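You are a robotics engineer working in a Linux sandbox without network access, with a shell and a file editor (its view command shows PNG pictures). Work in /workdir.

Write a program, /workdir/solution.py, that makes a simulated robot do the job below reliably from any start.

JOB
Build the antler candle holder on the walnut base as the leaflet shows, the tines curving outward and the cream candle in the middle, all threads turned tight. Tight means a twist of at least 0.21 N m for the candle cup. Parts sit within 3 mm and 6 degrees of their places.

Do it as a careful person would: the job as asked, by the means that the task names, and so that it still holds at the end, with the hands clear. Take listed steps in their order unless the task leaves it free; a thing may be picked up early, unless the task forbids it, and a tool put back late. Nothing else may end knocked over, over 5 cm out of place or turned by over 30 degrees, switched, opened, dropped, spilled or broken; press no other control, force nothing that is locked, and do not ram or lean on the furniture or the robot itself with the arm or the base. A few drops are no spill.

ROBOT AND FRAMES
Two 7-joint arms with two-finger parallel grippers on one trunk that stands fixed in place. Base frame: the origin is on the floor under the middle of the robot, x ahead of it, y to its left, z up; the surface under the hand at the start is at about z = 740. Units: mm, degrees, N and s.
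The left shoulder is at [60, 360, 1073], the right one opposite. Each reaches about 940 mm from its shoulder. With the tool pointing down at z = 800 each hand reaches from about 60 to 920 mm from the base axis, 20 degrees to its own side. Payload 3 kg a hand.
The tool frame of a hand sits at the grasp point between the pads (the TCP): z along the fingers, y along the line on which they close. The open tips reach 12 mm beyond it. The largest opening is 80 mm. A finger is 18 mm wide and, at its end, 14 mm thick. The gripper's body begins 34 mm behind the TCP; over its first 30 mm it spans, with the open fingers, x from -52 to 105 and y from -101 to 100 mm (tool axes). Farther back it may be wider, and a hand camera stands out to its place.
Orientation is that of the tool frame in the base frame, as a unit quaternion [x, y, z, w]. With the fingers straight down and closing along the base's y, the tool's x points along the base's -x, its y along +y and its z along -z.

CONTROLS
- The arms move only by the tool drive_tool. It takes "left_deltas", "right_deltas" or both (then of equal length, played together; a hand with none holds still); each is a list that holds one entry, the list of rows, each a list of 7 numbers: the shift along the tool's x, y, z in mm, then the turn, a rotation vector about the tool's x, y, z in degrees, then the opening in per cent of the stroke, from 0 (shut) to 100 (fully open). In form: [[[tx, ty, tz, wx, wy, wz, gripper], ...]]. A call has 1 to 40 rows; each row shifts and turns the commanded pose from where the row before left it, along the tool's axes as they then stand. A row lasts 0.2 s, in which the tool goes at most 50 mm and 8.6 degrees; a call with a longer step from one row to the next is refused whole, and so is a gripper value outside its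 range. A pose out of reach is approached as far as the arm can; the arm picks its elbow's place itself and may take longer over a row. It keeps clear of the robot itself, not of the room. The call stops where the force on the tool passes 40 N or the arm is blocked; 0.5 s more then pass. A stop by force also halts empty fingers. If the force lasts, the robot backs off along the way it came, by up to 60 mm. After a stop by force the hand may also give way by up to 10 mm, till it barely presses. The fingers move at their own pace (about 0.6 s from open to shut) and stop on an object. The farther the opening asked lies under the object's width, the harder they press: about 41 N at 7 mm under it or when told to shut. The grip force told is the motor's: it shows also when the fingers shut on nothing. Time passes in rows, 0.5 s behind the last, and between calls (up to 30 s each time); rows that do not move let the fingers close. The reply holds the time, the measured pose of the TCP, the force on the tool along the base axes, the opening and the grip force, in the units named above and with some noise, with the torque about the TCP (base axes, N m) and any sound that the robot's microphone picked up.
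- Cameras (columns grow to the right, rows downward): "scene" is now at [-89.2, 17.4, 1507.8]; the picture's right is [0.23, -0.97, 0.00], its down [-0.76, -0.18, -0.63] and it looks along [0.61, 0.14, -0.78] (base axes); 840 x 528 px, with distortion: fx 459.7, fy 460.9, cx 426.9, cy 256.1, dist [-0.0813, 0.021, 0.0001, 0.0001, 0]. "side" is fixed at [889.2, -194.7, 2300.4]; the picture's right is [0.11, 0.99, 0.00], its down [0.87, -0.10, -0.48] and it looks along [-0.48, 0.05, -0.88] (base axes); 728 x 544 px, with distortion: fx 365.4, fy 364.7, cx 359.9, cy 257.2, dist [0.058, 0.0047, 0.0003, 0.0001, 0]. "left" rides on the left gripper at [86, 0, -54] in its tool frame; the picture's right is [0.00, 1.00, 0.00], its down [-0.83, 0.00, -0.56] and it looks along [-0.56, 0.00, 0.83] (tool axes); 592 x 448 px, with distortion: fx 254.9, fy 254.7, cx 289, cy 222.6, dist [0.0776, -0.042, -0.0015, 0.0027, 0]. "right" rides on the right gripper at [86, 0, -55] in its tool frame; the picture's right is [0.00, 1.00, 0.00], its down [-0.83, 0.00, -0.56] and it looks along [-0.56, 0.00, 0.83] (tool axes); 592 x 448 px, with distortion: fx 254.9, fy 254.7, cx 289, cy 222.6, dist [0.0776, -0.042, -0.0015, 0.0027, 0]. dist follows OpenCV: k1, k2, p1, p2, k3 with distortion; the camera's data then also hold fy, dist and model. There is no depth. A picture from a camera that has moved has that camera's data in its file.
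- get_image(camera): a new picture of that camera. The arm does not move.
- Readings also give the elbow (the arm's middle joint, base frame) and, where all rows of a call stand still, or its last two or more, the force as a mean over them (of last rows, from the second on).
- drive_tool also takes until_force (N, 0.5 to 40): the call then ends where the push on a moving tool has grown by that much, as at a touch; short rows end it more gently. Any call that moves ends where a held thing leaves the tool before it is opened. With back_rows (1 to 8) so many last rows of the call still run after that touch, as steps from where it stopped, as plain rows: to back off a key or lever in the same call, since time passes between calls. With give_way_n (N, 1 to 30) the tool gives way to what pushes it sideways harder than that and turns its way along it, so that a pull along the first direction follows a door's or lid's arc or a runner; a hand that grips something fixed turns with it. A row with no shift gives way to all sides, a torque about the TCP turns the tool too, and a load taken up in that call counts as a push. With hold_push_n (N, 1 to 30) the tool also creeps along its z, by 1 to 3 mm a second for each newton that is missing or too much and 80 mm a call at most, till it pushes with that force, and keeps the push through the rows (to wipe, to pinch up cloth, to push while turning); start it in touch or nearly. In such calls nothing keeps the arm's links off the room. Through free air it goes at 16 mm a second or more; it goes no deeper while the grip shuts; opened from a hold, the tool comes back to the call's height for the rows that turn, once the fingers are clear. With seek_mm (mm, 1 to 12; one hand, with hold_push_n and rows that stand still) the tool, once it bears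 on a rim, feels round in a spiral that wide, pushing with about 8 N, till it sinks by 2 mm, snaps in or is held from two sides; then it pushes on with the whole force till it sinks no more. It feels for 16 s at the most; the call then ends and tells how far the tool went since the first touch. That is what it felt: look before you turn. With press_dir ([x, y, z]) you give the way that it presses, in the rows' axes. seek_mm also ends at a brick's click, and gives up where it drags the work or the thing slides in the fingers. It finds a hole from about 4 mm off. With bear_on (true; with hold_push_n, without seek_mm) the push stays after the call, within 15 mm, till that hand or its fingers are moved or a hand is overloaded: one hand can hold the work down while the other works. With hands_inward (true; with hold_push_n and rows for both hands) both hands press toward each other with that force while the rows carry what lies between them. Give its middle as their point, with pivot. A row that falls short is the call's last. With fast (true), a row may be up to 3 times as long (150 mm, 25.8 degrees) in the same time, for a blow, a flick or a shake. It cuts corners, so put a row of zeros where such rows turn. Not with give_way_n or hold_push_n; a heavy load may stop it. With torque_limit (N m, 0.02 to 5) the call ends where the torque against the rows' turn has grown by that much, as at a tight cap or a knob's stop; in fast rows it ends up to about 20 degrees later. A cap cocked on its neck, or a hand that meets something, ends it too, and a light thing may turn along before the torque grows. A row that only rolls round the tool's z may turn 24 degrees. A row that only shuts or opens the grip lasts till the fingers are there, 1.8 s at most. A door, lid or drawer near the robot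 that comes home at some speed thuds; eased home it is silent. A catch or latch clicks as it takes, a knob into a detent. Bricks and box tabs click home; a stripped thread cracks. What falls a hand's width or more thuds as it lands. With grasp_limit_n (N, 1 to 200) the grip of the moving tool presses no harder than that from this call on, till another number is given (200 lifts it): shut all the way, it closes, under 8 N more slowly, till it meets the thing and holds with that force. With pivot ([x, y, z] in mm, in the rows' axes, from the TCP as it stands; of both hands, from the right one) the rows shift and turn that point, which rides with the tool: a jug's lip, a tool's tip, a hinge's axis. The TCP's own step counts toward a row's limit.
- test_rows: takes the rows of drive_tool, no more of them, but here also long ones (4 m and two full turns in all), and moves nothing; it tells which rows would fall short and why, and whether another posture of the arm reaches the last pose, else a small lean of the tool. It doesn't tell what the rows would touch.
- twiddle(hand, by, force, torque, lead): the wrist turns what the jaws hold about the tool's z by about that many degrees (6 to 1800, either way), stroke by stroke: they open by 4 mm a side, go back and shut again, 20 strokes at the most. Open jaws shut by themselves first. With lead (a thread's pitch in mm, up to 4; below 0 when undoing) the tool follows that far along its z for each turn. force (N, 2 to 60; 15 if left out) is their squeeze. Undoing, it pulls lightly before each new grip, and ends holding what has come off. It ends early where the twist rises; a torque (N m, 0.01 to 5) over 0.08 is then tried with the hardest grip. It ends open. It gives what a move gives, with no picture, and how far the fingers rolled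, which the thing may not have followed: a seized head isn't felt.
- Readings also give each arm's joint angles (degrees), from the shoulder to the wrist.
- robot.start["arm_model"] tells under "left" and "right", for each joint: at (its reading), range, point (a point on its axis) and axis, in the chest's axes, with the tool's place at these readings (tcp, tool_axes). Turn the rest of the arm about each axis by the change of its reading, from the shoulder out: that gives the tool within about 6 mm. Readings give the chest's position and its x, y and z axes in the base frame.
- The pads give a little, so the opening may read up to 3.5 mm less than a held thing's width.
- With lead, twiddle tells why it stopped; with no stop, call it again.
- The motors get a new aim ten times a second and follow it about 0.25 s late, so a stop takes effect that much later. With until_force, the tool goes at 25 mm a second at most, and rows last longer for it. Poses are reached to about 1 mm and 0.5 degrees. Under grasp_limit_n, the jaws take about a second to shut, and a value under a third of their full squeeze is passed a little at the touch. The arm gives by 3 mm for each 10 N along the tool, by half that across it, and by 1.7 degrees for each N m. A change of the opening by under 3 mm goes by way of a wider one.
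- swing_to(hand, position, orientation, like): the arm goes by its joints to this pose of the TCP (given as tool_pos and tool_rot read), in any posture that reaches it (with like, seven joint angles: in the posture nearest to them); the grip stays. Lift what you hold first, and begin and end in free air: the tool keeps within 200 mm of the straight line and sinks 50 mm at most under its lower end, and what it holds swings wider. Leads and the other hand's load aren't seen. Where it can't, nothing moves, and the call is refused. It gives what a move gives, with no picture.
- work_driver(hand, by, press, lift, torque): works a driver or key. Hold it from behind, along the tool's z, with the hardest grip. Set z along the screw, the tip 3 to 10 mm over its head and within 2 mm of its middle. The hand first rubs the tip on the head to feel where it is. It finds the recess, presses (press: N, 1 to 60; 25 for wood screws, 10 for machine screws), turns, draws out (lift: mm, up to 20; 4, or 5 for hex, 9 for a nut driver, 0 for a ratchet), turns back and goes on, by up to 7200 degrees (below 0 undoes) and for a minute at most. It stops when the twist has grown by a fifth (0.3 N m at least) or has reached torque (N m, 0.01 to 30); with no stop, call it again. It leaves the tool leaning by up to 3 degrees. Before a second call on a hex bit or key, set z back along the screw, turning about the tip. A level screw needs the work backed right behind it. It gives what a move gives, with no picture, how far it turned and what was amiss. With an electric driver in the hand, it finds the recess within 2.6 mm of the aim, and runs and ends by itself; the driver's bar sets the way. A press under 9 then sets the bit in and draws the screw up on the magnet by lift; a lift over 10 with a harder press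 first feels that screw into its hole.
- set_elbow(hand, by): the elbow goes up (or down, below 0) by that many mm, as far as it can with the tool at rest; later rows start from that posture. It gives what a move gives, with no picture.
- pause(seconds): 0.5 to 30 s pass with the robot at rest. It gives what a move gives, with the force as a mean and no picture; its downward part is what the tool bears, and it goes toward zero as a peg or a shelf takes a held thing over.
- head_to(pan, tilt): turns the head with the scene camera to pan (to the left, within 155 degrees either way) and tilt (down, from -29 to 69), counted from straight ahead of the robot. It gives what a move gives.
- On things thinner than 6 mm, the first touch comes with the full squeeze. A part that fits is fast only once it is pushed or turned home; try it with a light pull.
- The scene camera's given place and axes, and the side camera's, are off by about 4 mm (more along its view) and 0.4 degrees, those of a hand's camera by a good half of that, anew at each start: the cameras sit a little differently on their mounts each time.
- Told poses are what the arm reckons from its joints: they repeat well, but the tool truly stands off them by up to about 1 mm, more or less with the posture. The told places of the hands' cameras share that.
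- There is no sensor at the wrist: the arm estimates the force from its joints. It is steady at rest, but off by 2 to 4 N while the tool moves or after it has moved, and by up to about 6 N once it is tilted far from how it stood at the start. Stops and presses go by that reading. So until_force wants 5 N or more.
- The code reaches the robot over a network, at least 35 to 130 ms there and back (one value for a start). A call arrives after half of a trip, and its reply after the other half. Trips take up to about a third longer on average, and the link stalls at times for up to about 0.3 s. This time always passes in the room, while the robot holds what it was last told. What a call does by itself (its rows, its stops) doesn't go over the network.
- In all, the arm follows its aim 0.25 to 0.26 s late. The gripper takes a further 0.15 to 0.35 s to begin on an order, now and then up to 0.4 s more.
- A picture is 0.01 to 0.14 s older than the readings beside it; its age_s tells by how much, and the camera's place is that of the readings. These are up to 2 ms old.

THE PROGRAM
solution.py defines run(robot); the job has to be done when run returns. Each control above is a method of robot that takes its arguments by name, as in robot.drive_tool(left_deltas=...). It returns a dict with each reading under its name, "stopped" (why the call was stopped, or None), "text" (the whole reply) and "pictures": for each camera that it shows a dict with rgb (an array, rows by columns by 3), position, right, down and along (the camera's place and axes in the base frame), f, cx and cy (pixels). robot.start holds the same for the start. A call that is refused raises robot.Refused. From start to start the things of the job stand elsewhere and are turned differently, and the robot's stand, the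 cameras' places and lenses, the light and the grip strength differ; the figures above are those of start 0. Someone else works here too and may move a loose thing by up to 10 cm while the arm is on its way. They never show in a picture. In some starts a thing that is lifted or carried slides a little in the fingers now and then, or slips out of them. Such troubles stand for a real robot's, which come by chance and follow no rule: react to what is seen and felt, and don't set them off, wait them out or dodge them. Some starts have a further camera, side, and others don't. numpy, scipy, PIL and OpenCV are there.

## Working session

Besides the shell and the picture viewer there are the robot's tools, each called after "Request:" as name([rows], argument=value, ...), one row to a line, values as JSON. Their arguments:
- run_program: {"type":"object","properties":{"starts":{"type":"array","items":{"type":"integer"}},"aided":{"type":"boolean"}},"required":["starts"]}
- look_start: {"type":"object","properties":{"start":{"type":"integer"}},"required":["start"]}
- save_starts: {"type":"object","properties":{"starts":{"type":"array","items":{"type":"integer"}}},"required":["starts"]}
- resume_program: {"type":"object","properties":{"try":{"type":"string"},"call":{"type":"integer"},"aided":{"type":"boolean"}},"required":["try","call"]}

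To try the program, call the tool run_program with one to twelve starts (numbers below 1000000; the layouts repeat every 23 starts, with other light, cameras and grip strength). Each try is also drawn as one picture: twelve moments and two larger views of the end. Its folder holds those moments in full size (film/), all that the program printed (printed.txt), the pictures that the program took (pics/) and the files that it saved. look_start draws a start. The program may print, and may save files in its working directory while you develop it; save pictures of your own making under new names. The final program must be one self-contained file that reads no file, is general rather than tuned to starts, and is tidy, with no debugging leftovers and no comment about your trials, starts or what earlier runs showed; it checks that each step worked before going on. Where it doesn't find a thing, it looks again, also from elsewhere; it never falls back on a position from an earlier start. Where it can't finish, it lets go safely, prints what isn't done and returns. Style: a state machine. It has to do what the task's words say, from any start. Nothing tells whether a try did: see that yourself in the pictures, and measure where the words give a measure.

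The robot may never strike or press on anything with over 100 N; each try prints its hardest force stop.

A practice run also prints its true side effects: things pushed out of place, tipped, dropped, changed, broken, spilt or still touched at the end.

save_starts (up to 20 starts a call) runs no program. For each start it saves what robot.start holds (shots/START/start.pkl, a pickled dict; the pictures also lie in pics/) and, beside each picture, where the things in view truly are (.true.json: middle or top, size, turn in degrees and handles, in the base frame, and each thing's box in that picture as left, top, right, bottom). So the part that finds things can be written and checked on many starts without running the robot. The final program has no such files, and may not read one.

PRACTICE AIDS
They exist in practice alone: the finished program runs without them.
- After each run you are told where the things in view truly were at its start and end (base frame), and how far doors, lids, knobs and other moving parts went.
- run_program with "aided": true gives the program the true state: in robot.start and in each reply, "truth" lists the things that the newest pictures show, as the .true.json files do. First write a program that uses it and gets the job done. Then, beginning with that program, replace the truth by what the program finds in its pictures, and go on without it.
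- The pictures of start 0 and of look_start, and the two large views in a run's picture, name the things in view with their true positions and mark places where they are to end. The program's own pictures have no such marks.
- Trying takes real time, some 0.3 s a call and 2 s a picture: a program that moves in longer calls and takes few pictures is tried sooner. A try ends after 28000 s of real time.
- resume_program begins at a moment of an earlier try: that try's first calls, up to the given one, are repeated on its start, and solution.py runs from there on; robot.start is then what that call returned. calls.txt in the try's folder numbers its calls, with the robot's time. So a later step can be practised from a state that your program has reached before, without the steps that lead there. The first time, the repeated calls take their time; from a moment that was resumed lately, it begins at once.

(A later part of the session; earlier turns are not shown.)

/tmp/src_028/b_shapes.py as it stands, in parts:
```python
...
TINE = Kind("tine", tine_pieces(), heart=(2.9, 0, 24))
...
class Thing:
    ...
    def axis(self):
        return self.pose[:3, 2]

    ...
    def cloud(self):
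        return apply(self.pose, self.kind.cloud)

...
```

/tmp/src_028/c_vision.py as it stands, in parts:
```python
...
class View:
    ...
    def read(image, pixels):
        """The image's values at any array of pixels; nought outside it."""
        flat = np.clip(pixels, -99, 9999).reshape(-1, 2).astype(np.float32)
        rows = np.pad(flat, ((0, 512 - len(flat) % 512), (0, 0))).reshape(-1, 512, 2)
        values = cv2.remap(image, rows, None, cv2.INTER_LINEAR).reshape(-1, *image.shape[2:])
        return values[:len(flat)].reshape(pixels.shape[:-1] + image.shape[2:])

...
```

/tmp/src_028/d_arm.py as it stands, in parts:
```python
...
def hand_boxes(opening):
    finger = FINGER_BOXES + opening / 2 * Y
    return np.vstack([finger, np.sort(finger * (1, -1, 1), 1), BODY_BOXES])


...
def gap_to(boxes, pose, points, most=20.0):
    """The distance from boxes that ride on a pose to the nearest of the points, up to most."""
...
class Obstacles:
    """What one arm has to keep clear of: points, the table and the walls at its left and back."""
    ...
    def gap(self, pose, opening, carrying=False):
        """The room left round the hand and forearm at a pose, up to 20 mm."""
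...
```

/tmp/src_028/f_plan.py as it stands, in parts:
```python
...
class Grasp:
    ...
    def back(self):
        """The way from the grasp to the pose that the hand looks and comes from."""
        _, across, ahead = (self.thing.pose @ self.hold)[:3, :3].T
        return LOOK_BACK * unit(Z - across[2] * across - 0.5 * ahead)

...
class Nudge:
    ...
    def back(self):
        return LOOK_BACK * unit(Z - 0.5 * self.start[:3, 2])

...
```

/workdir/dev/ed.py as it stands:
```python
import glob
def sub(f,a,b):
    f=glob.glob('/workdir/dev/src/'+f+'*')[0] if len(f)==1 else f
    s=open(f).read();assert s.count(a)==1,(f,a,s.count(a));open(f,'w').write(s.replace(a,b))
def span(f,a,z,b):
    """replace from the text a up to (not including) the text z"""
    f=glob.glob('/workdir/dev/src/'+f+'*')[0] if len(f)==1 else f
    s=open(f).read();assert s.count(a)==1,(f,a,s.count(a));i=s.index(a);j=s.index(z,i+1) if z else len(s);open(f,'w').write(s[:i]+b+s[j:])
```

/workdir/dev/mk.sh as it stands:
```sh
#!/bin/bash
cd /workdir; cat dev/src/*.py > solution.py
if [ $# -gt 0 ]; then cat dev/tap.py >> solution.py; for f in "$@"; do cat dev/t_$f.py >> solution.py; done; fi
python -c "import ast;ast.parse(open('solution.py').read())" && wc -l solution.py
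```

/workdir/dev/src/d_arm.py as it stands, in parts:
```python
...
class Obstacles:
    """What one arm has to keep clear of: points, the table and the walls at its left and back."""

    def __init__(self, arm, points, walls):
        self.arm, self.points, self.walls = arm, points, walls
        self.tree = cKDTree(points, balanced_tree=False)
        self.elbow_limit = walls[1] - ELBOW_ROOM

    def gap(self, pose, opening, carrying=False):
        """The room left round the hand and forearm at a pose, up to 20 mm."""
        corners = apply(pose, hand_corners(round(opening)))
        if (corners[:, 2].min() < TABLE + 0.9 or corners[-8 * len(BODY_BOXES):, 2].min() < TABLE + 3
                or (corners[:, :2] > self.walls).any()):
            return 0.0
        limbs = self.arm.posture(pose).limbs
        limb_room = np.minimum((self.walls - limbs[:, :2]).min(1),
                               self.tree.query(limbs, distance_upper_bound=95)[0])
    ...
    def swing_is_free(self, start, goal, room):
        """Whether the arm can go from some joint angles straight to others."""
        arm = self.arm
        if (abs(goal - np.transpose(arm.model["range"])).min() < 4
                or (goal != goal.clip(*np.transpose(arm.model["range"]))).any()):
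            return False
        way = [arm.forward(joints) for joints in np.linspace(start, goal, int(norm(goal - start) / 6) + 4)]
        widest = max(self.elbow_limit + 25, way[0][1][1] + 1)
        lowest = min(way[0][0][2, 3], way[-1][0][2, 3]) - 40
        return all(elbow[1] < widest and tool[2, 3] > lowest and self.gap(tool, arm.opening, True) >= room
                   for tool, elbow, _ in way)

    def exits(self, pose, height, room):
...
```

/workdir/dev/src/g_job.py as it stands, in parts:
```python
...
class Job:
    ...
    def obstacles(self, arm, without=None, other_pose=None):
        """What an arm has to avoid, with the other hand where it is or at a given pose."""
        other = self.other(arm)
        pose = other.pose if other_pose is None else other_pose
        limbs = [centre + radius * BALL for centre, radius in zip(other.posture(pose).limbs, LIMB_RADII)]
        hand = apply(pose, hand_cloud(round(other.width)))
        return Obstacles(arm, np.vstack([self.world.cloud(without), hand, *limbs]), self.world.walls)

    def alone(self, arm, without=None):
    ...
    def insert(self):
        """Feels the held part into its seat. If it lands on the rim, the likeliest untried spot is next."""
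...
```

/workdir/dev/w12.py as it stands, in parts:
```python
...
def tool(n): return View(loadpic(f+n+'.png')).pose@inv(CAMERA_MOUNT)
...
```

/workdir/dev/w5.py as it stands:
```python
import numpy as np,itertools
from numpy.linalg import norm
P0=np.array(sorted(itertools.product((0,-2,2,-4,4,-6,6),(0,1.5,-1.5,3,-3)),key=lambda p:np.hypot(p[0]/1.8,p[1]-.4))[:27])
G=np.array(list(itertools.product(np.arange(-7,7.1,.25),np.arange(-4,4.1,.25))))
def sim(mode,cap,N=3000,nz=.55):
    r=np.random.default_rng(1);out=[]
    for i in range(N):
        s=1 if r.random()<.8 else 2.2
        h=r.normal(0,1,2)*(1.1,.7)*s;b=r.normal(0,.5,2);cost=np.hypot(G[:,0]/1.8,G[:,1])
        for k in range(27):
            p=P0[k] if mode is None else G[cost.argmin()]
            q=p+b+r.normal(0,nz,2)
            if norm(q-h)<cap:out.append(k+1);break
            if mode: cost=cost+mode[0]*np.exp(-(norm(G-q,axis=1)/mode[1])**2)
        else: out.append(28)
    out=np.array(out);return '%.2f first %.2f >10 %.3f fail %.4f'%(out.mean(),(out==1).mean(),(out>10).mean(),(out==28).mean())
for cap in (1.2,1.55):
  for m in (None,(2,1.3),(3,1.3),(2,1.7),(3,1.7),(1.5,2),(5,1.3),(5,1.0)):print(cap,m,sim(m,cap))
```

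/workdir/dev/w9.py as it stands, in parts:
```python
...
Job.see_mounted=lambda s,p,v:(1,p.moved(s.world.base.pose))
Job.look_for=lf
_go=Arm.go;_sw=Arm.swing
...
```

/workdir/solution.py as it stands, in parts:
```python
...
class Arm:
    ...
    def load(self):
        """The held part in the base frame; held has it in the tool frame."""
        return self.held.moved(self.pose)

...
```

```bash
cd /workdir; dev/mk.sh; cut -c1-230 runs/030_start163/log.txt | sed 's/ q .*ey [0-9-]*//' | awk '/== choose left 3 red/{c++} c<3 || /^==|turn|TRUTH/' | head -130
```

```text
2339 solution.py
1 pic left
  TRUTH [('base', [471.0, 86.0, 797.0], -76.0, 0), ('tine', [498.0, 144.0, 850.0], -77.0, 2), ('tine', [521.0, 42.0, 809.0], -100.0, 0), ('tine', [445.0, 28.0, 809.0], 103.0, 0)]
2 pic side
  TRUTH [('base', [471.0, 86.0, 797.0], -76.0, 0), ('tine', [497.0, 144.0, 851.0], -77.0, 2), ('tine', [521.0, 42.0, 809.0], -100.0, 0), ('tine', [445.0, 28.0, 809.0], 103.0, 0)]
== wake left 5 tine call 2 real 3
== mount left 5 tine call 2 real 3
3 pic left
    best tine #0 0.64 moved [-0.3  0.1  0.2] turn [-0.5 -0.2  0.2]
    fit base 0.76 at [465.9 104.5 777.9] moved [-0.3 -0.1  0. ] turn [-0.  -0.  -0.8]
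== insert left 5 tine call 3 real 4
4 l dri 5 until_for=7.0 t 929.9 p [496.5 143.4 854. ] F [0 0 0] Tz 0.27 w 12.4 24
5 l dri 2 t 930.9 p [496.6 143.2 853. ] F [ 0  0 -1] Tz 0.17 w 12.4 24
6 l dri 2 t 931.9 p [496.1 144.3 852.9] F [0 0 0] Tz 0.2 w 12.4 24
7 l dri 18 until_for=6.0 t 933.9 p [496.7 144.2 847.3] F [0 2 0] Tz 0.19 w 12.4 24 stopped in row 7 (left hand): the force on the tool changed by as much as was asked; the commanded pose now li
8 l dri 4 t 935.3 p [495.5 144.2 852.2] F [0 2 0] Tz 0.09 w 12.4 24
9 l dri 2 t 936.3 p [494.6 142.8 853.1] F [0 1 0] Tz 0.11 w 12.4 24
10 l dri 2 t 937.3 p [494.7 142.9 853.1] F [0 1 1] Tz 0.11 w 12.4 24
11 l dri 18 until_for=6.0 t 939.2 p [495.7 143.4 847.8] F [0 2 1] Tz 0.26 w 12.7 24 stopped in row 7 (left hand): the force on the tool changed by as much as was asked; the commanded pose now li
12 l dri 2 t 940.2 p [494.8 143.4 851.2] F [0 1 0] Tz 0.06 w 12.7 24
13 l dri 2 t 941.2 p [498.3 143.8 853.6] F [0 1 0] Tz 0.09 w 12.7 24
14 l dri 18 until_for=6.0 t 943.2 p [498.8 143.8 848.2] F [1 2 0] Tz 0.16 w 12.7 24 stopped in row 7 (left hand): the force on the tool changed by as much as was asked; the commanded pose now li
15 l dri 2 t 944.2 p [498.5 144.  851.5] F [ 1  2 -1] Tz 0.05 w 12.7 24
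16 l dri 4 t 945.6 p [493.7 143.1 853.3] F [ 0  1 -1] Tz 0.07 w 12.7 24
17 l dri 18 until_for=6.0 t 947.2 p [493.6 143.2 848.4] F [0 1 0] Tz 0.18 w 12.7 24 stopped in row 5 (left hand): the force on the tool changed by as much as was asked; the commanded pose now li
18 l dri 2 t 948.2 p [493.4 143.1 852. ] F [0 2 0] Tz -0.04 w 12.7 24
19 l dri 2 t 949.3 p [496.6 142.3 853.4] F [-1  2 -1] Tz 0.06 w 12.7 24
20 l dri 18 until_for=6.0 t 951.1 p [497.  142.6 848.5] F [0 2 0] Tz 0.23 w 12.7 24 stopped in row 6 (left hand): the force on the tool changed by as much as was asked; the commanded pose now li
21 l dri 2 t 952.1 p [497.  142.4 852.1] F [-1  1 -1] Tz 0.03 w 12.7 24
22 l dri 2 t 953.1 p [497.9 145.4 852.5] F [-1  0  0] Tz 0.15 w 12.7 24
23 l dri 18 until_for=6.0 t 957.1 p [497.8 145.2 830.9] F [0 1 1] Tz 0.12 w 12.7 23 stopped in row 17 (left hand): the force on the tool changed by as much as was asked; the commanded pose now l
== press left 5 tine call 23 real 64
24 pic left
  TRUTH [('base', [471.0, 86.0, 797.0], -76.0, 0), ('tine', [498.0, 145.0, 809.0], -76.0, 3), ('tine', [521.0, 42.0, 809.0], -100.0, 0), ('tine', [445.0, 28.0, 809.0], 103.0, 0)]
25 l dri 3 until_for=18.0 t 958.7 p [498.2 145.  830.8] F [ 1 -2  2] Tz 0.21 w 12.4 24 stopped in row 3 (left hand): the force on the tool changed by as much as was asked; the commanded pose now li
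26 l dri 1 t 959.9 p [497.9 145.5 830.6] F [0 0 1] Tz 0.06 w 26.5 0
== check left 5 tine call 26 real 72
27 l dri 5 t 961.5 p [509.3 148.5 874.1] F [0 0 0] Tz 0.01 w 26.5 0
28 pic left
    fit base 0.73 at [465.7 104.1 778. ] moved [-0.2 -0.4  0. ] turn [-0.  -0.  -0.2]
    best tine #0 0.60 moved [-0.5  0.7 -0.2] turn [-0.1 -0.1  2.9]
    seat confidence 0.69 tine
== choose left 4 tine call 28 real 75
29 l dri 11 t 965.0 p [399.4  78.4 873.5] F [ 0  2 -1] Tz 0.15 w 26.5 0
30 l swi 0 t 969.9 p [ 538.9   14.7 1004.7] F [ 1  1 -1] Tz -0.02 w 26.5 0
31 l dri 5 t 971.5 p [ 539.    85.2 1004.8] F [0 1 0] Tz 0.17 w 26.5 0
32 l dri 1 t 972.9 p [ 539.    85.1 1004.8] F [0 1 0] Tz 0.12 w 79.7 0
33 pic left
    fit base 1.00 at [465.8 106.  778. ] moved [ 0.2  1.9 -0. ] turn [0.  0.  0.3]
    best tine #1 0.87 moved [ 0.3 -0.4  0.9] turn [ 0.   0.  -0.4]
    best tine #0 0.64 moved [-0.2 -0.7  0.8] turn [ 0.  0. -1.]
    best tine #0 0.91 moved [0.2 0.7 1.5] turn [-0.   0.   0.4]
  turn [[ 89.2  71.   90.5]
 [-24.4  -1.    0.4]]
34 l swi 0 t 976.5 p [ 470.7  155.5 1005. ] F [ 0 -1  1] Tz -0.06 w 79.7 0
35 pic left
    fit base 0.98 at [465.4 105.6 778. ] moved [-0.4 -0.4 -0. ] turn [ 0.   0.  -0.1]
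    best tine #0 0.87 moved [ 0.5 -0.   0.5] turn [0.  0.  0.2]
    best tine #0 0.58 moved [-0.2 -0.5  0.8] turn [ 0.  -0.  -1.3]
    best tine #0 0.88 moved [0.1 0.8 1.7] turn [-0.   0.1  0.3]
  turn [[ 90.8  68.1  89.7]
 [-23.8  -1.3   0.3]]
36 l swi 0 t 981.3 p [ 470.7   16.9 1005.2] F [ 0  0 -1] Tz -0.04 w 79.7 0
37 pic left
    fit base 0.96 at [466.3 105.4 778. ] moved [ 0.9 -0.2 -0. ] turn [ 0. -0.  0.]
    best tine #0 0.84 moved [ 0.5 -0.4  1. ] turn [0.  0.  0.6]
    best tine #0 0.57 moved [-0.2 -0.5  0.7] turn [ 0.  -0.  -0.9]
    best tine #0 0.89 moved [0.2 0.8 2.1] turn [-0.   0.1  0.7]
  turn [[ 86.5  67.9  91.4]
 [-23.4  -0.9   0.7]]
38 pic left
  TRUTH [('base', [471.0, 86.0, 797.0], -76.0, 0), ('tine', [497.0, 144.0, 809.0], -75.0, 0), ('tine', [521.0, 42.0, 809.0], -100.0, 0), ('tine', [445.0, 28.0, 809.0], 103.0, 0)]
== pick left 3 red candle call 38 real 104
39 l dri 1 t 983.2 p [ 470.6   17.2 1005.1] F [0 1 0] Tz -0.01 w 37.5 0
40 l swi 0 t 986.1 p [738.7 369.9 860.3] F [-1  1  0] Tz 0.05 w 37.5 0
41 pic left
    locate red candle 0.96 at [739.7 370.3 790. ] moved [ 1.  -0.4  0. ] turn [0.  0.  1.8]
42 l dri 4 t 988.4 p [740.1 370.8 848.9] F [ 0  0 -1] Tz 0.15 w 37.5 0
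43 l dri 9 until_for=9.0 t 990.8 p [739.1 369.7 804.7] F [ 0  0 -1] Tz 0.15 w 37.5 0
44 l dri 1 grasp_lim=200 t 992.0 p [739.2 369.7 804.8] F [ 0  0 -1] Tz 0.14 w 21.3 24
45 l dri 8 t 994.2 p [738.3 369.7 859.9] F [ 1  1 -1] Tz -0.11 w 21.3 24
== mount left 3 red candle call 45 real 121
46 l swi 0 t 998.0 p [495.1 -80.9 933.3] F [ 0  0 -2] Tz 0.12 w 21.3 24
47 l dri 5 t 999.6 p [495.8 -11.3 932.5] F [ 1  0 -1] Tz 0.1 w 21.3 24
48 pic left
    best red candle #0 0.80 moved [-1.  -0.4 -1.3] turn [-0.3  0.   0. ]
    fit base 0.68 at [463.8 104.3 778. ] moved [-2.6 -1.1 -0. ] turn [0.  0.  0.4]
== insert left 3 red candle call 48 real 131
49 l dri 5 until_for=7.0 t 1001.4 p [493.4 -11.9 914.7] F [1 1 0] Tz 0.22 w 21.3 24
50 l dri 2 t 1002.4 p [494.1 -12.4 913.5] F [ 0  0 -1] Tz 0.04 w 21.3 24
51 l dri 2 t 1003.4 p [494.  -12.4 913.6] F [ 0  1 -1] Tz 0.05 w 21.3 24
52 l dri 9 until_for=8.0 t 1006.0 p [494.3 -11.5 891.8] F [0 0 0] Tz 0.15 w 21.3 24 stopped in row 9 (left hand): the force on the tool changed by as much as was asked; the commanded pose now li
== press left 3 red candle call 52 real 143
53 pic left
  TRUTH [('base', [471.0, 86.0, 797.0], -76.0, 0), ('tine', [497.0, 144.0, 809.0], -75.0, 0), ('tine', [521.0, 42.0, 809.0], -100.0, 0), ('tine', [445.0, 28.0, 809.0], 103.0, 0)]
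54 l dri 4 until_for=18.0 t 1007.8 p [494.6 -11.9 891.7] F [0 0 1] Tz 0.18 w 21.3 24 stopped in row 4 (left hand): the force on the tool changed by as much as was asked; the commanded pose now li
55 l dri 1 t 1009.0 p [493.7 -12.1 891.7] F [1 0 0] Tz 0.07 w 35.1 0
== check left 3 red candle call 55 real 154
56 l dri 4 t 1010.4 p [494.2 -11.9 937. ] F [-1  1 -1] Tz -0.15 w 35.1 0
57 pic left
    fit base 0.67 at [463.5 104.5 778. ] moved [-0.2  0.2 -0. ] turn [0.  0.  0.1]
    best red candle #0 0.99 moved [-0.1 -0.1  1.4] turn [ 0.1 -0.  -0.4]
    seat confidence 0.98 red candle
== choose left 2 red candle call 57 real 157
== pick left 2 red candle call 57 real 157
58 l swi 0 t 1014.6 p [668.7 370.4 860. ] F [ 0 -1  0] Tz 0.0 w 35.1 0
59 l dri 1 t 1015.9 p [668.6 370.3 860. ] F [ 0 -1  0] Tz 0.01 w 37.3 0
60 pic left
    locate red candle 0.96 at [669.2 370.4 790. ] moved [ 1.  -0.1  0. ] turn [0.  0.  2.7]
61 l dri 4 t 1017.4 p [668.8 370.3 849.2] F [-1  0  0] Tz 0.16 w 37.3 0
62 l dri 9 until_for=9.0 t 1019.8 p [669.6 370.6 805.4] F [0 1 0] Tz 0.22 w 37.3 0
63 l dri 1 grasp_lim=200 t 1021.0 p [669.6 371.1 805.7] F [0 1 0] Tz 0.19 w 21.3 24
64 l dri 8 t 1023.2 p [669.8 370.5 860.3] F [ 0  1 -1] Tz 0.0 w 21.3 24
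== mount left 2 red candle call 64 real 173
65 l dri 6 t 1025.3 p [669.9 250.4 859.8] F [ 1  1 -1] Tz 0.01 w 21.3 24
66 l swi 0 t 1027.6 p [363.1 182.3 934. ] F [ 0  0 -1] Tz 0.01 w 21.3 24
67 l dri 5 t 1029.2 p [444.  183.  933.9] F [-1  0 -1] Tz 0.04 w 21.3 24
68 pic left
    best red candle #0 1.00 moved [ 0.   0.6 -0.4] turn [-0.2 -0.4 -0. ]
    fit base 0.62 at [467.1 106.1 778. ] moved [ 3.6  1.6 -0. ] turn [ 0.  -0.  -0.2]
== insert left 2 red candle call 68 real 185
69 l dri 5 until_for=7.0 t 1030.9 p [448.6 183.4 916.2] F [0 1 0] Tz 0.15 w 21.3 25
70 l dri 2 t 1032.0 p [448.2 183.6 915.1] F [ 0  1 -1] Tz 0.18 w 21.3 24
71 l dri 2 t 1033.0 p [448.  184.7 914. ] F [ 0  1 -1] Tz 0.13 w 21.3 24
72 l dri 9 until_for=8.0 t 1035.5 p [447.9 183.8 892.7] F [ 1  0 -1] Tz 0.27 w 21.3 24 stopped in row 9 (left hand): the force on the tool changed by as much as was asked; the commanded pose now li
== press left 2 red candle call 72 real 199
73 pic left
  TRUTH [('base', [471.0, 86.0, 797.0], -76.0, 0), ('tine', [497.0, 144.0, 809.0], -75.0, 0), ('tine', [521.0, 42.0, 809.0], -100.0, 0), ('tine', [445.0, 28.0, 809.0], 103.0, 0)]
74 l dri 4 until_for=18.0 t 1037.1 p [448.4 183.4 892.7] F [0 0 0] Tz 0.08 w 21.3 24 stopped in row 4 (left hand): the force on the tool changed by as much as was asked; the commanded pose now li
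75 l dri 1 t 1038.1 p [447.9 184.6 892.5] F [ 0 -1 -1] Tz 0.07 w 35.1 0
== check left 2 red candle call 75 real 208
```

```bash
cd /workdir/dev; cut -c1-200 ../runs/030_start163/log.txt | sed 's/ q .*ey [0-9-]*//' | sed -n '/== review/,$p' | head -50; python - <<'E'
s=open('w5.py').read()
s=s.replace("/mode[1])**2)\n","/mode[1])**2)+mode[2]*np.exp(-(norm(G-p,axis=1)/mode[1])**2)\n").replace('N=3000','N=1200').replace("(1.1,.7)*s","(1.,.7)*s").replace("<.8 else 2.2","<.9 else 2.2")
s=s[:s.index('for cap in')]+'''
for cap in (.9,1.2):
  for m in (None,(1.5,1.2,.5),(1.5,1.,.5),(1.,1.,.3),(1.5,.9,.3),(1.2,1.1,.2)):print(cap,m,sim(m,cap))
'''
exec(s)
E
cat > /tmp/e.py <<'E'
import sys;sys.path.insert(0,'/workdir/dev')
from ed import *
sub('d','''    """What one arm has to keep clear of: points, the table and the walls at its left and back."""

    def __init__(self, arm, points, walls):
        self.arm, self.points, self.walls = arm, points, walls
''','''    """What one arm has to keep clear of: points, the table and the walls at its left and back.

    Swings give twice the room to the points of standing tines, as these turn at a touch.
    """

    def __init__(self, arm, points, walls, tines):
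        self.arm, self.points, self.walls, self.tines = arm, points, walls, tines
''')
sub('d','''        return all(elbow[1] < widest and tool[2, 3] > lowest and self.gap(tool, arm.opening, True) >= room
''','''        return all(elbow[1] < widest and tool[2, 3] > lowest and self.gap(tool, arm.opening, True) >= room
                   and gap_to(hand_boxes(arm.width), tool, self.tines, 2 * room) >= 2 * room
''')
sub('g','''        return Obstacles(arm, np.vstack([self.world.cloud(without), hand, *limbs]), self.world.walls)
''','''        tines = [thing.cloud for thing in self.world.things if thing.kind is TINE and thing.axis[2] > 0.9]
        return Obstacles(arm, np.vstack([self.world.cloud(without), hand, *limbs]), self.world.walls,
                         np.reshape(tines, (-1, 3)))
''')
E
python /tmp/e.py; for f in m6.py w9.py; do sed -i 's/^Job.look_for=lf/Job.look_for=lf;Job.see_turn=lambda *a:(1,0)/' $f; done
```

```text
== review left 0  call 96 real 264
97 l swi 0 t 1067.5 p [ 530.5  121.7 1004.8] F [0 0 0] Tz 0.13 w 35.1 0
98 l dri 1 t 1069.3 p [ 531.   121.7 1004.8] F [0 0 0] Tz 0.12 w 79.9 0
99 pic left
    fit base 0.99 at [465.6 106.  778. ] moved [-0.9 -0.4 -0. ] turn [ 0.   0.  -0.1]
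    best tine #0 0.88 moved [ 0.4 -0.5  1. ] turn [0.  0.  0.5]
== regrip left 1 tine call 99 real 269
100 l dri 1 t 1071.1 p [ 531.   121.7 1004.8] F [0 0 0] Tz 0.12 w 27.0 0
101 l swi 0 t 1076.9 p [550.5  37.4 892.9] F [ 1  2 -1] Tz 0.29 w 27.0 0
102 pic left
    fit base 0.85 at [464.9 104.3 778. ] moved [-0.7 -1.7 -0. ] turn [-0. -0.  0.]
103 l dri 4 t 1078.4 p [539.4  37.2 870.2] F [0 1 1] Tz 0.34 w 27.0 0
104 l dri 2 t 1079.4 p [539.6  38.7 870.3] F [0 1 0] Tz 0.22 w 27.0 0
105 l dri 12 until_for=7.0 t 1082.7 p [520.7  40.5 832.7] F [0 2 1] Tz 0.3 w 27.0 0 stopped in row 12 (left hand): the force on the tool changed by as much as was asked;
106 l dri 1 grasp_lim=200 t 1083.9 p [520.7  40.5 832.7] F [0 2 0] Tz 0.36 w 11.9 24
107 l dri 6 t 1085.7 p [521.2  45.3 832.8] F [0 0 6] Tz 0.17 w 11.9 25
== press left 1 tine call 107 real 300
108 pic left
  TRUTH [('base', [471.0, 86.0, 797.0], -76.0, 0), ('tine', [497.0, 144.0, 809.0], -75.0, 0), ('tine', [521.0, 45.0, 809.0], -76.0, 2), ('tine', [445.0, 28.0, 809.0], 103.0, 0)]
109 l dri 3 until_for=18.0 t 1087.0 p [522.5  45.5 832.1] F [-2  3 22] Tz 0.13 w 11.9 24
110 l dri 1 t 1088.5 p [522.4  45.7 832.1] F [0 1 0] Tz 0.18 w 27.0 0
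== check left 1 tine call 110 real 310
111 l dri 4 t 1089.9 p [538.8  50.4 862.4] F [0 1 0] Tz 0.23 w 27.0 0
112 pic left
    fit base 0.85 at [465.1 103.9 778. ] moved [ 0.2 -0.3 -0. ] turn [-0.  -0.  -0.1]
    best tine #0 0.51 moved [-0.6 -0.1 -1.8] turn [-0.  -0.   0.7]
    seat confidence 0.52 tine
== choose left 0  call 112 real 313
== review left 0  call 112 real 313
113 l dri 5 t 1092.1 p [539.1  50.5 945. ] F [0 1 0] Tz 0.1 w 27.0 0
114 l swi 0 t 1094.3 p [ 401.4   84.5 1005.5] F [ 0 -1 -1] Tz 0.1 w 27.0 0
115 l dri 1 t 1096.1 p [ 401.5   84.4 1005.5] F [ 0 -1 -1] Tz 0.05 w 79.9 0
116 pic left
    fit base 1.00 at [465.4 104.7 778. ] moved [ 0.3  0.7 -0. ] turn [ 0.  -0.   0.1]
    best tine #0 0.53 moved [-0.2 -0.5  0.9] turn [ 0.  -0.  -1.7]
    best tine #0 0.90 moved [0.5 0.6 1.8] turn [ 0.   0.1 -5.2]
    best tine #0 0.89 moved [ 0.5 -0.3  1.2] turn [-0.   0.   0.6]
== choose left 0  call 116 real 321
== finish left 0  call 116 real 321
117 l swi 0 t 1100.8 p [ 440.1  372.7 1000.4] F [-1  0  0] Tz 0.06 w 79.9 0
0.9 None 11.83 first 0.26 >10 0.356 fail 0.3367
0.9 (1.5, 1.2, 0.5) 7.82 first 0.25 >10 0.231 fail 0.1292
0.9 (1.5, 1.0, 0.5) 6.89 first 0.26 >10 0.198 fail 0.0808
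0.9 (1.0, 1.0, 0.3) 6.25 first 0.25 >10 0.168 fail 0.0600
0.9 (1.5, 0.9, 0.3) 6.00 first 0.27 >10 0.161 fail 0.0492
0.9 (1.2, 1.1, 0.2) 6.44 first 0.26 >10 0.182 fail 0.0625
1.2 None 6.01 first 0.39 >10 0.137 fail 0.1025
1.2 (1.5, 1.2, 0.5) 3.66 first 0.40 >10 0.063 fail 0.0125
1.2 (1.5, 1.0, 0.5) 3.49 first 0.41 >10 0.060 fail 0.0125
1.2 (1.0, 1.0, 0.3) 3.64 first 0.40 >10 0.062 fail 0.0075
1.2 (1.5, 0.9, 0.3) 3.53 first 0.42 >10 0.062 fail 0.0117
1.2 (1.2, 1.1, 0.2) 3.36 first 0.41 >10 0.051 fail 0.0050
```

```bash
cd /workdir/dev; (timeout 420 python w9.py 2 19 10 12 14 16 18 22 > /tmp/o0 2>&1 &  timeout 420 python w9.py 7 11 13 15 17 20 8 21 > /tmp/o1 2>&1; wait; cat /tmp/o0 /tmp/o1)
```

```text
All done.
2 ey 454 sim 712 cpu 56 {'PICK': 17, 'MOUN': 13, 'SET_': 8, 'HAND': 9} pan:r cup:r tin:l tin:l15 tin:l15 tin:l5o39
All done.
19 ey 302 sim 707 cpu 259 {'CHOO': 108, 'PICK': 21, 'MOUN': 17, 'SET_': 101} sle:l30 tin:l15 tin:l8o12 NUDGEtin:l29g4 tin:l15 NUDGEtin:l18g2 CLEARred:l CLEARred:l CLEARcre:l NO tine [[819.0, 595.0]]
All done.
10 ey 412 sim 675 cpu 65 {'CHOO': 14, 'PICK': 16, 'MOUN': 13, 'SET_': 10, 'HAND': 10} cup:r tin:l15 tin:l15 tin:lo36 tin:l14o7g5
All done.
7 ey 406 sim 660 cpu 87 {'CHOO': 42, 'PICK': 14, 'MOUN': 12, 'HAND': 9} tin:rg4 tin:l8o10 tin:l8o10 NUDGEtin:l14g4 tin:l5o10g5
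All done.
11 ey 377 sim 690 cpu 75 {'CHOO': 17, 'PICK': 16, 'MOUN': 15, 'HAND': 11, 'SET_': 12} tin:l16o22 tin:l6o25 NUDGEtin:l34g6 tin:l red:l28
All done.
13 ey 401 sim 753 cpu 81 {'CHOO': 24, 'PICK': 17, 'SET_': 13, 'MOUN': 14, 'HAND': 9} cro:l15 sle:r NUDGEpan:r26 pan:r tin:l15 tin:l30 tin:l4o10g4 tin:lo45
All done.
15 ey 417 sim 766 cpu 95 {'CHOO': 37, 'PICK': 17, 'MOUN': 12, 'SET_': 13, 'HAND': 9} sle:r NUDGEpan:r29 pan:r tin:r45 tin:l10o8 NUDGEtin:l39g5 tin:l4o23 NUDGEtin:l19g2 tin:l2o22 red:l28
```

```bash
cd /workdir; grep -n "poke" dev/src/g_job.py; cat dev/mk.sh; cat dev/ed.py
```

```text
536:        poke = (0, PEG_ASIDE * (seat.kind is TINE))
537:        doubt = norm((POKES - poke) / (1.8, 1), axis=1)
539:            arm.settle(shift((*poke @ axes, seat.depth + 5)) @ target @ inv(arm.held.pose))
544:            for tried, weight in ((poke, 0.5), (axes @ (arm.load.pose - target)[:2, 3], 1.5)):
546:            poke = POKES[doubt.argmin()]
#!/bin/bash
cd /workdir; cat dev/src/*.py > solution.py
if [ $# -gt 0 ]; then cat dev/tap.py >> solution.py; for f in "$@"; do cat dev/t_$f.py >> solution.py; done; fi
python -c "import ast;ast.parse(open('solution.py').read())" && wc -l solution.py
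import glob
def sub(f,a,b):
    f=glob.glob('/workdir/dev/src/'+f+'*')[0] if len(f)==1 else f
    s=open(f).read();assert s.count(a)==1,(f,a,s.count(a));open(f,'w').write(s.replace(a,b))
def span(f,a,z,b):
    """replace from the text a up to (not including) the text z"""
    f=glob.glob('/workdir/dev/src/'+f+'*')[0] if len(f)==1 else f
    s=open(f).read();assert s.count(a)==1,(f,a,s.count(a));i=s.index(a);j=s.index(z,i+1) if z else len(s);open(f,'w').write(s[:i]+b+s[j:])
```

```bash
cd /workdir; sed -n 480,620p dev/src/g_job.py; grep -n "POKES\|PEG_ASIDE" dev/src/*.py
```

```text
        self.travel(right, offer)
        tine = right.load
        fingers = [apply(right.pose, piece) for piece in hand_pieces(right.width)[1:]]
        obstacles, views = self.obstacles(left), []
        ready = tine.pose @ take.hold @ shift(-LOOK_BACK * Z)
        aside, _ = cheapest([(0.1 * abs(abs(spin) - 90) + 5 * pose[:3, 0] @ -offer[:3, 2], pose)
                             for spin in (90, -90, 60, -60) for pose in [ready @ turn(spin * Z)]],
                            lambda pose: obstacles.cost([(pose, OPEN)]))
        for pose in ([] if aside is None else [aside]) + [ready]:
            self.travel(left, pose, OPEN)
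            view = left.look()
            eye = origin(view.pose)
            view.open = view.open_past([p for p in fingers if norm(p.mean(0) - eye) < norm(origin(offer) - eye)])
            views.insert(0, view)
        slips = ([shift(slide * X) for slide in (0, 5, -5, 10)] + [turn(pivot * Y) for pivot in (-10, 10, -25, -45)]
                 + [turn(roll * X) for roll in (30, -30, 60, -60, 90, -90)])
        agreement, seen = best_fit([right.held.moved(right.pose @ slip) for slip in slips], views,
                                   (3, 3, 3, 0.5, 3, 2), frame=right.pose, reach=8.0, slack=0.4)
        if agreement < 0.22:
            raise Setback("the tine has shifted in the right hand")
        if norm(seen.cloud - tine.cloud, axis=1).max() > 12:
            right.held = seen.moved(inv(right.pose))
            raise Setback("the tine has turned in the right hand")
        goal = seen.pose @ take.hold
        left.jaws(take.opening)
        left.settle(goal @ shift(-40 * Z))
        if left.feel(origin(goal) - origin(left.pose), force=9.0, pace=5.0) > 3:
            raise Setback("the left hand met something on the way to the tine")
        left.grip(seen, take.width)
        right.let_go(40)
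        right.go(right.aim @ shift(-70 * Z))
        return State.MOUNT

    def mount(self):
        """Takes the held part over its seat and measures both."""
        arm, seat = self.left, self.seats[0]
        self.park(self.right)
        goal, _ = self.best_mounting(arm.held, min(OPEN, arm.width + 14))
        if goal is None:
            raise Setback(f"the seat of the {seat.kind.name} is out of reach")
        mounting = Mounting(inv(self.world.base.pose) @ goal @ arm.held.pose, inv(arm.held.pose), arm.width)
        self.travel(arm, shift((seat.depth + 25) * Z) @ goal)
        view = arm.look()
        self.gauge(arm, view)
        self.find_base(view, self.world.base.heart)
        self.mounting = mounting
        return State.INSERT

    def insert(self):
        """Feels the held part into its seat. If it lands on the rim, the likeliest untried spot is next."""
        arm, seat, target = self.left, self.seats[0], self.target
        stop = THREAD_LENGTH if seat.kind is CUP else drop_height(seat, arm.held)
        force, pace = (6.0, 1.5) if seat.kind is TINE else (8.0, 3.0)
        axes = unit(arm.pose[:2, :2].T) * np.copysign(1, arm.pose[:3, 1] @ target[:3, 1])
        if arm.feel(origin(target - arm.load.pose) + (seat.depth + 6) * Z) > 2:
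            arm.note_slide(-self.entered)
        poke = (0, PEG_ASIDE * (seat.kind is TINE))
        doubt = norm((POKES - poke) / (1.8, 1), axis=1)
        for _ in range(MOST_POKES):
            arm.settle(shift((*poke @ axes, seat.depth + 5)) @ target @ inv(arm.held.pose))
            arm.feel((stop - seat.depth - 8) * Z, force, pace)
            if self.entered > np.clip(0.6 * (seat.depth - stop), 3, 10):
                return State.SCREW if seat.kind is CUP else State.PRESS
            arm.note_slide(max(0, -self.entered - 1.5))
            for tried, weight in ((poke, 0.5), (axes @ (arm.load.pose - target)[:2, 3], 1.5)):
                doubt += weight * np.exp(-(norm(POKES - tried, axis=1) / 1.2) ** 2)
            poke = POKES[doubt.argmin()]
            arm.go(shift((max(0, self.entered) + 4) * Z) @ arm.aim)
        raise Setback(f"the {seat.kind.name} does not find its seat")

    def press(self):
        """Pushes the part home and lets go. The crown slides down the rest of its stud by itself."""
        arm, seat = self.left, self.seats[0]
        if seat.kind is not CROWN:
            arm.feel((self.entered - seat.depth - 8) * Z, force=18.0, pace=3.0)
            if not -min(8, 0.45 * seat.depth) < self.entered - seat.depth < 6:
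                raise Setback(f"the {seat.kind.name} does not go home")
        arm.let_go(self.mounting.opening)
        return State.CHECK

    def screw(self):
        """Runs the cup down with a light grip, which slips at the bottom, and then tightens it."""
        arm, cup = self.left, self.mounting
        arm.let_go(cup.width + 11)
        while cup.turned < 1.6 * THREAD_TURN:
            thread_left = THREAD_LENGTH * max(0, 1 - cup.turned / THREAD_TURN)
            stroke = LONG_STROKE if thread_left else SHORT_STROKE
            arm.roll_by(arm.roll_range.mean() - stroke / 2 - arm.roll)
            rise = (self.target @ cup.hold - arm.pose)[2, 3] + thread_left
            if abs(rise) > 2:
                arm.go(shift(rise * Z) @ arm.aim)
            arm.spin(cup.width, stroke, THREAD_PITCH)
            cup.turned += stroke
            if cup.turned >= THREAD_TURN:
                arm.roll_by(-stroke / 2)
                if arm.tighten(cup.width, FULL_TWIST) or arm.tighten(cup.width, LEAST_TWIST):
                    return State.CHECK
        raise Setback("the cup does not come tight")

    def check(self):
        """Backs off and sees that the part is in its seat."""
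        arm, seat, mounting = self.left, self.seats[0], self.mounting
        part = Thing(seat.kind, seat.pose, seat.depth if seat.kind in (RED, CREAM) else 0.0)
        arm.go(arm.aim @ shift(-45 * Z))
        confidence, seen = self.see_mounted(part, arm.look())
        if confidence < 0.45:
            for view in self.close_views(arm, seen.heart, 1):
                confidence, seen = max((confidence, seen), self.see_mounted(part, view), key=lambda pair: pair[0])
        if confidence < 0.32 and not mounting.felt_again:
            raise Setback(f"the {seat.kind.name} is not in its seat")
        if seat.kind is TINE and self.attempts_left > 0:
            mounting.askew = heading((inv(self.target) @ seen.pose)[:3, 0])
            if abs(mounting.askew) > MOST_ASKEW:
                return State.REGRIP
        self.world.built.append(part)
        self.seats.pop(0)
        self.mounting, self.attempts_left, self.lenience = None, ATTEMPTS_A_STEP, 0.0
        self.review_due = seat.kind in (TINE, CREAM) and all(later.kind is not TINE for later in self.seats)
        return State.CHOOSE

    def review(self):
        """Looks down on the holder. A tine that has been turned since it was set counts as not done."""
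        world = self.world
        self.reviews_left -= 1
        view = self.view_from_above(self.left, origin(world.base.pose))
        self.find_base(view, world.base.heart)
        for tine in [part for part in world.built if part.kind is TINE]:
            confidence, askew = self.see_turn(tine, view)
            if confidence < 0.32 or abs(askew) > MOST_ASKEW_LATER:
                self.reopen(tine, askew if confidence > 0.45 else 0.0)
                return State.REGRIP
        self.review_due = False
        return State.CHOOSE

    def reopen(self, tine, askew):
        """Makes a mounted tine's seat the next one again, and plans the grip that turns it back."""
        print(f"REVIEW: a tine is not as it was set; it seems turned by {askew:.0f} degrees")
        self.world.built.remove(tine)
        self.seats.insert(0, Seat(TINE, tine.pose, PEG_LENGTH))
        self.review_due = False
        obstacles, placed = self.alone(self.left), tine.moved(self.world.base.pose)
dev/src/g_job.py:12:POKES, MOST_POKES = box(np.linspace(-7, 7, 57), np.linspace(-4, 4, 33), (0,))[:, :2], 27
dev/src/g_job.py:14:PEG_ASIDE = 0.7
dev/src/g_job.py:536:        poke = (0, PEG_ASIDE * (seat.kind is TINE))
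dev/src/g_job.py:537:        doubt = norm((POKES - poke) / (1.8, 1), axis=1)
dev/src/g_job.py:538:        for _ in range(MOST_POKES):
dev/src/g_job.py:545:                doubt += weight * np.exp(-(norm(POKES - tried, axis=1) / 1.2) ** 2)
dev/src/g_job.py:546:            poke = POKES[doubt.argmin()]
```

```bash
cd /workdir; python - <<'E'
import sys; sys.path.insert(0,'dev')
from ed import *
sub('g','((poke, 0.5), (axes @ (arm.load.pose - target)[:2, 3], 1.5))','((poke, 0.3), (axes @ (arm.load.pose - target)[:2, 3], 1.1))')
sub('g','axis=1) / 1.2) ** 2)','axis=1) / 1.05) ** 2)')
E
dev/mk.sh; awk 'length>120' solution.py; cp solution.py /tmp/solution_031.py; diff /tmp/solution_028.py solution.py; python -m pyflakes solution.py 2>&1 | head
```

```text
2345 solution.py
942c942
<     """What one arm has to keep clear of: points, the table and the walls at its left and back."""
---
>     """What one arm has to keep clear of: points, the table and the walls at its left and back.
944,945c944,948
<     def __init__(self, arm, points, walls):
<         self.arm, self.points, self.walls = arm, points, walls
---
>     Swings give twice the room to the points of standing tines, as these turn at a touch.
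>     """
> 
>     def __init__(self, arm, points, walls, tines):
>         self.arm, self.points, self.walls, self.tines = arm, points, walls, tines
994a998
>                    and gap_to(hand_boxes(arm.width), tool, self.tines, 2 * room) >= 2 * room
1670c1674
< ATTEMPTS_A_STEP = 28
---
> ATTEMPTS_A_STEP, MOST_REVIEWS = 28, 8
1674c1678,1679
< MOST_ASKEW = 3.8
---
> # By how many degrees a tine may seem turned when it has just been set, and later from above.
> MOST_ASKEW, MOST_ASKEW_LATER = 3.8, 5.0
1685c1690,1693
<     """A part goes CHOOSE, PICK, MOUNT, INSERT, PRESS or SCREW, and CHECK. The other states are detours."""
---
>     """A part goes CHOOSE, PICK, MOUNT, INSERT, PRESS or SCREW, and CHECK.
> 
>     A REVIEW follows the last tine and the last candle. The other states are detours.
>     """
1699a1708
>     REVIEW = enum.auto()
1720a1730
>         self.review_due, self.reviews_left = False, MOST_REVIEWS
1759c1769,1771
<         return Obstacles(arm, np.vstack([self.world.cloud(without), hand, *limbs]), self.world.walls)
---
>         tines = [thing.cloud for thing in self.world.things if thing.kind is TINE and thing.axis[2] > 0.9]
>         return Obstacles(arm, np.vstack([self.world.cloud(without), hand, *limbs]), self.world.walls,
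>                          np.reshape(tines, (-1, 3)))
1844a1857,1868
>     def view_from_above(self, arm, point):
>         """A view with the camera right over a place, high enough to clear the candles."""
>         self.park(self.other(arm))
>         obstacles = self.obstacles(arm)
>         poses = [overhead(*point[:2], yaw, 340.0) for yaw in range(0, 360, 30)]
>         pose, _ = cheapest([(norm(turn_of(inv(arm.pose) @ pose)) / 40, pose) for pose in poses],
>                            lambda pose: obstacles.cost([(pose, OPEN)]))
>         if pose is None:
>             raise Setback("the hand can't get over the holder")
>         self.travel(arm, pose, OPEN)
>         return arm.look()
> 
1880a1905,1914
>     def see_turn(self, tine, view):
>         """How well a view from above shows a mounted tine, and by how many degrees it is turned."""
>         place = self.world.base.pose @ tine.pose
>         others = [thing for thing in self.world.things if thing.kind is not TINE]
>         masks = [view.open_to(apply(place, TINE.heart), others)]
>         guesses = sorted((Thing(TINE, place @ turn(yaw * Z), 0.0) for yaw in range(0, 360, 6)),
>                          key=lambda guess: -likeness(guess, [view], masks)[0][0])
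>         agreement, seen = best_fit(guesses[:3], [view], SEAT_LEEWAY, others, frame=place)
>         return (agreement + likeness(seen, [view], masks)[0][0]) / 2, heading((inv(place) @ seen.pose)[:3, 0])
> 
2015c2049
<         if not self.seats or self.attempts_left <= 0:
---
>         if self.attempts_left <= 0:
2018a2053,2056
>         if self.review_due and self.reviews_left:
>             return State.REVIEW
>         if not self.seats:
>             return State.FINISH
2175,2176c2213,2214
<             for tried, weight in ((poke, 0.5), (axes @ (arm.load.pose - target)[:2, 3], 1.5)):
<                 doubt += weight * np.exp(-(norm(POKES - tried, axis=1) / 1.2) ** 2)
---
>             for tried, weight in ((poke, 0.3), (axes @ (arm.load.pose - target)[:2, 3], 1.1)):
>                 doubt += weight * np.exp(-(norm(POKES - tried, axis=1) / 1.05) ** 2)
2227a2266,2280
>         self.review_due = seat.kind in (TINE, CREAM) and all(later.kind is not TINE for later in self.seats)
>         return State.CHOOSE
> 
>     def review(self):
>         """Looks down on the holder. A tine that has been turned since it was set counts as not done."""
>         world = self.world
>         self.reviews_left -= 1
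>         view = self.view_from_above(self.left, origin(world.base.pose))
>         self.find_base(view, world.base.heart)
>         for tine in [part for part in world.built if part.kind is TINE]:
>             confidence, askew = self.see_turn(tine, view)
>             if confidence < 0.32 or abs(askew) > MOST_ASKEW_LATER:
>                 self.reopen(tine, askew if confidence > 0.45 else 0.0)
>                 return State.REGRIP
>         self.review_due = False
2228a2282,2296
> 
>     def reopen(self, tine, askew):
>         """Makes a mounted tine's seat the next one again, and plans the grip that turns it back."""
>         print(f"REVIEW: a tine is not as it was set; it seems turned by {askew:.0f} degrees")
>         self.world.built.remove(tine)
>         self.seats.insert(0, Seat(TINE, tine.pose, PEG_LENGTH))
>         self.review_due = False
>         obstacles, placed = self.alone(self.left), tine.moved(self.world.base.pose)
>         take, _ = cheapest(tine_takes(placed), lambda take: obstacles.cost(
>             (placed.pose @ turn(share * askew * Z) @ take.hold @ shift(-back * Z), take.opening)
>             for share in (0, 0.5, 1) for back in (0, 35, 70)))
>         if take is None:
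>             self.world.standing.append(placed.moved(about(origin(placed.pose), turn(askew * Z))))
>             raise Setback("there is no room to turn the tine back")
>         self.mounting = Mounting(tine.pose, take.hold, take.width, askew)
python3.13: No module named pyflakes
```

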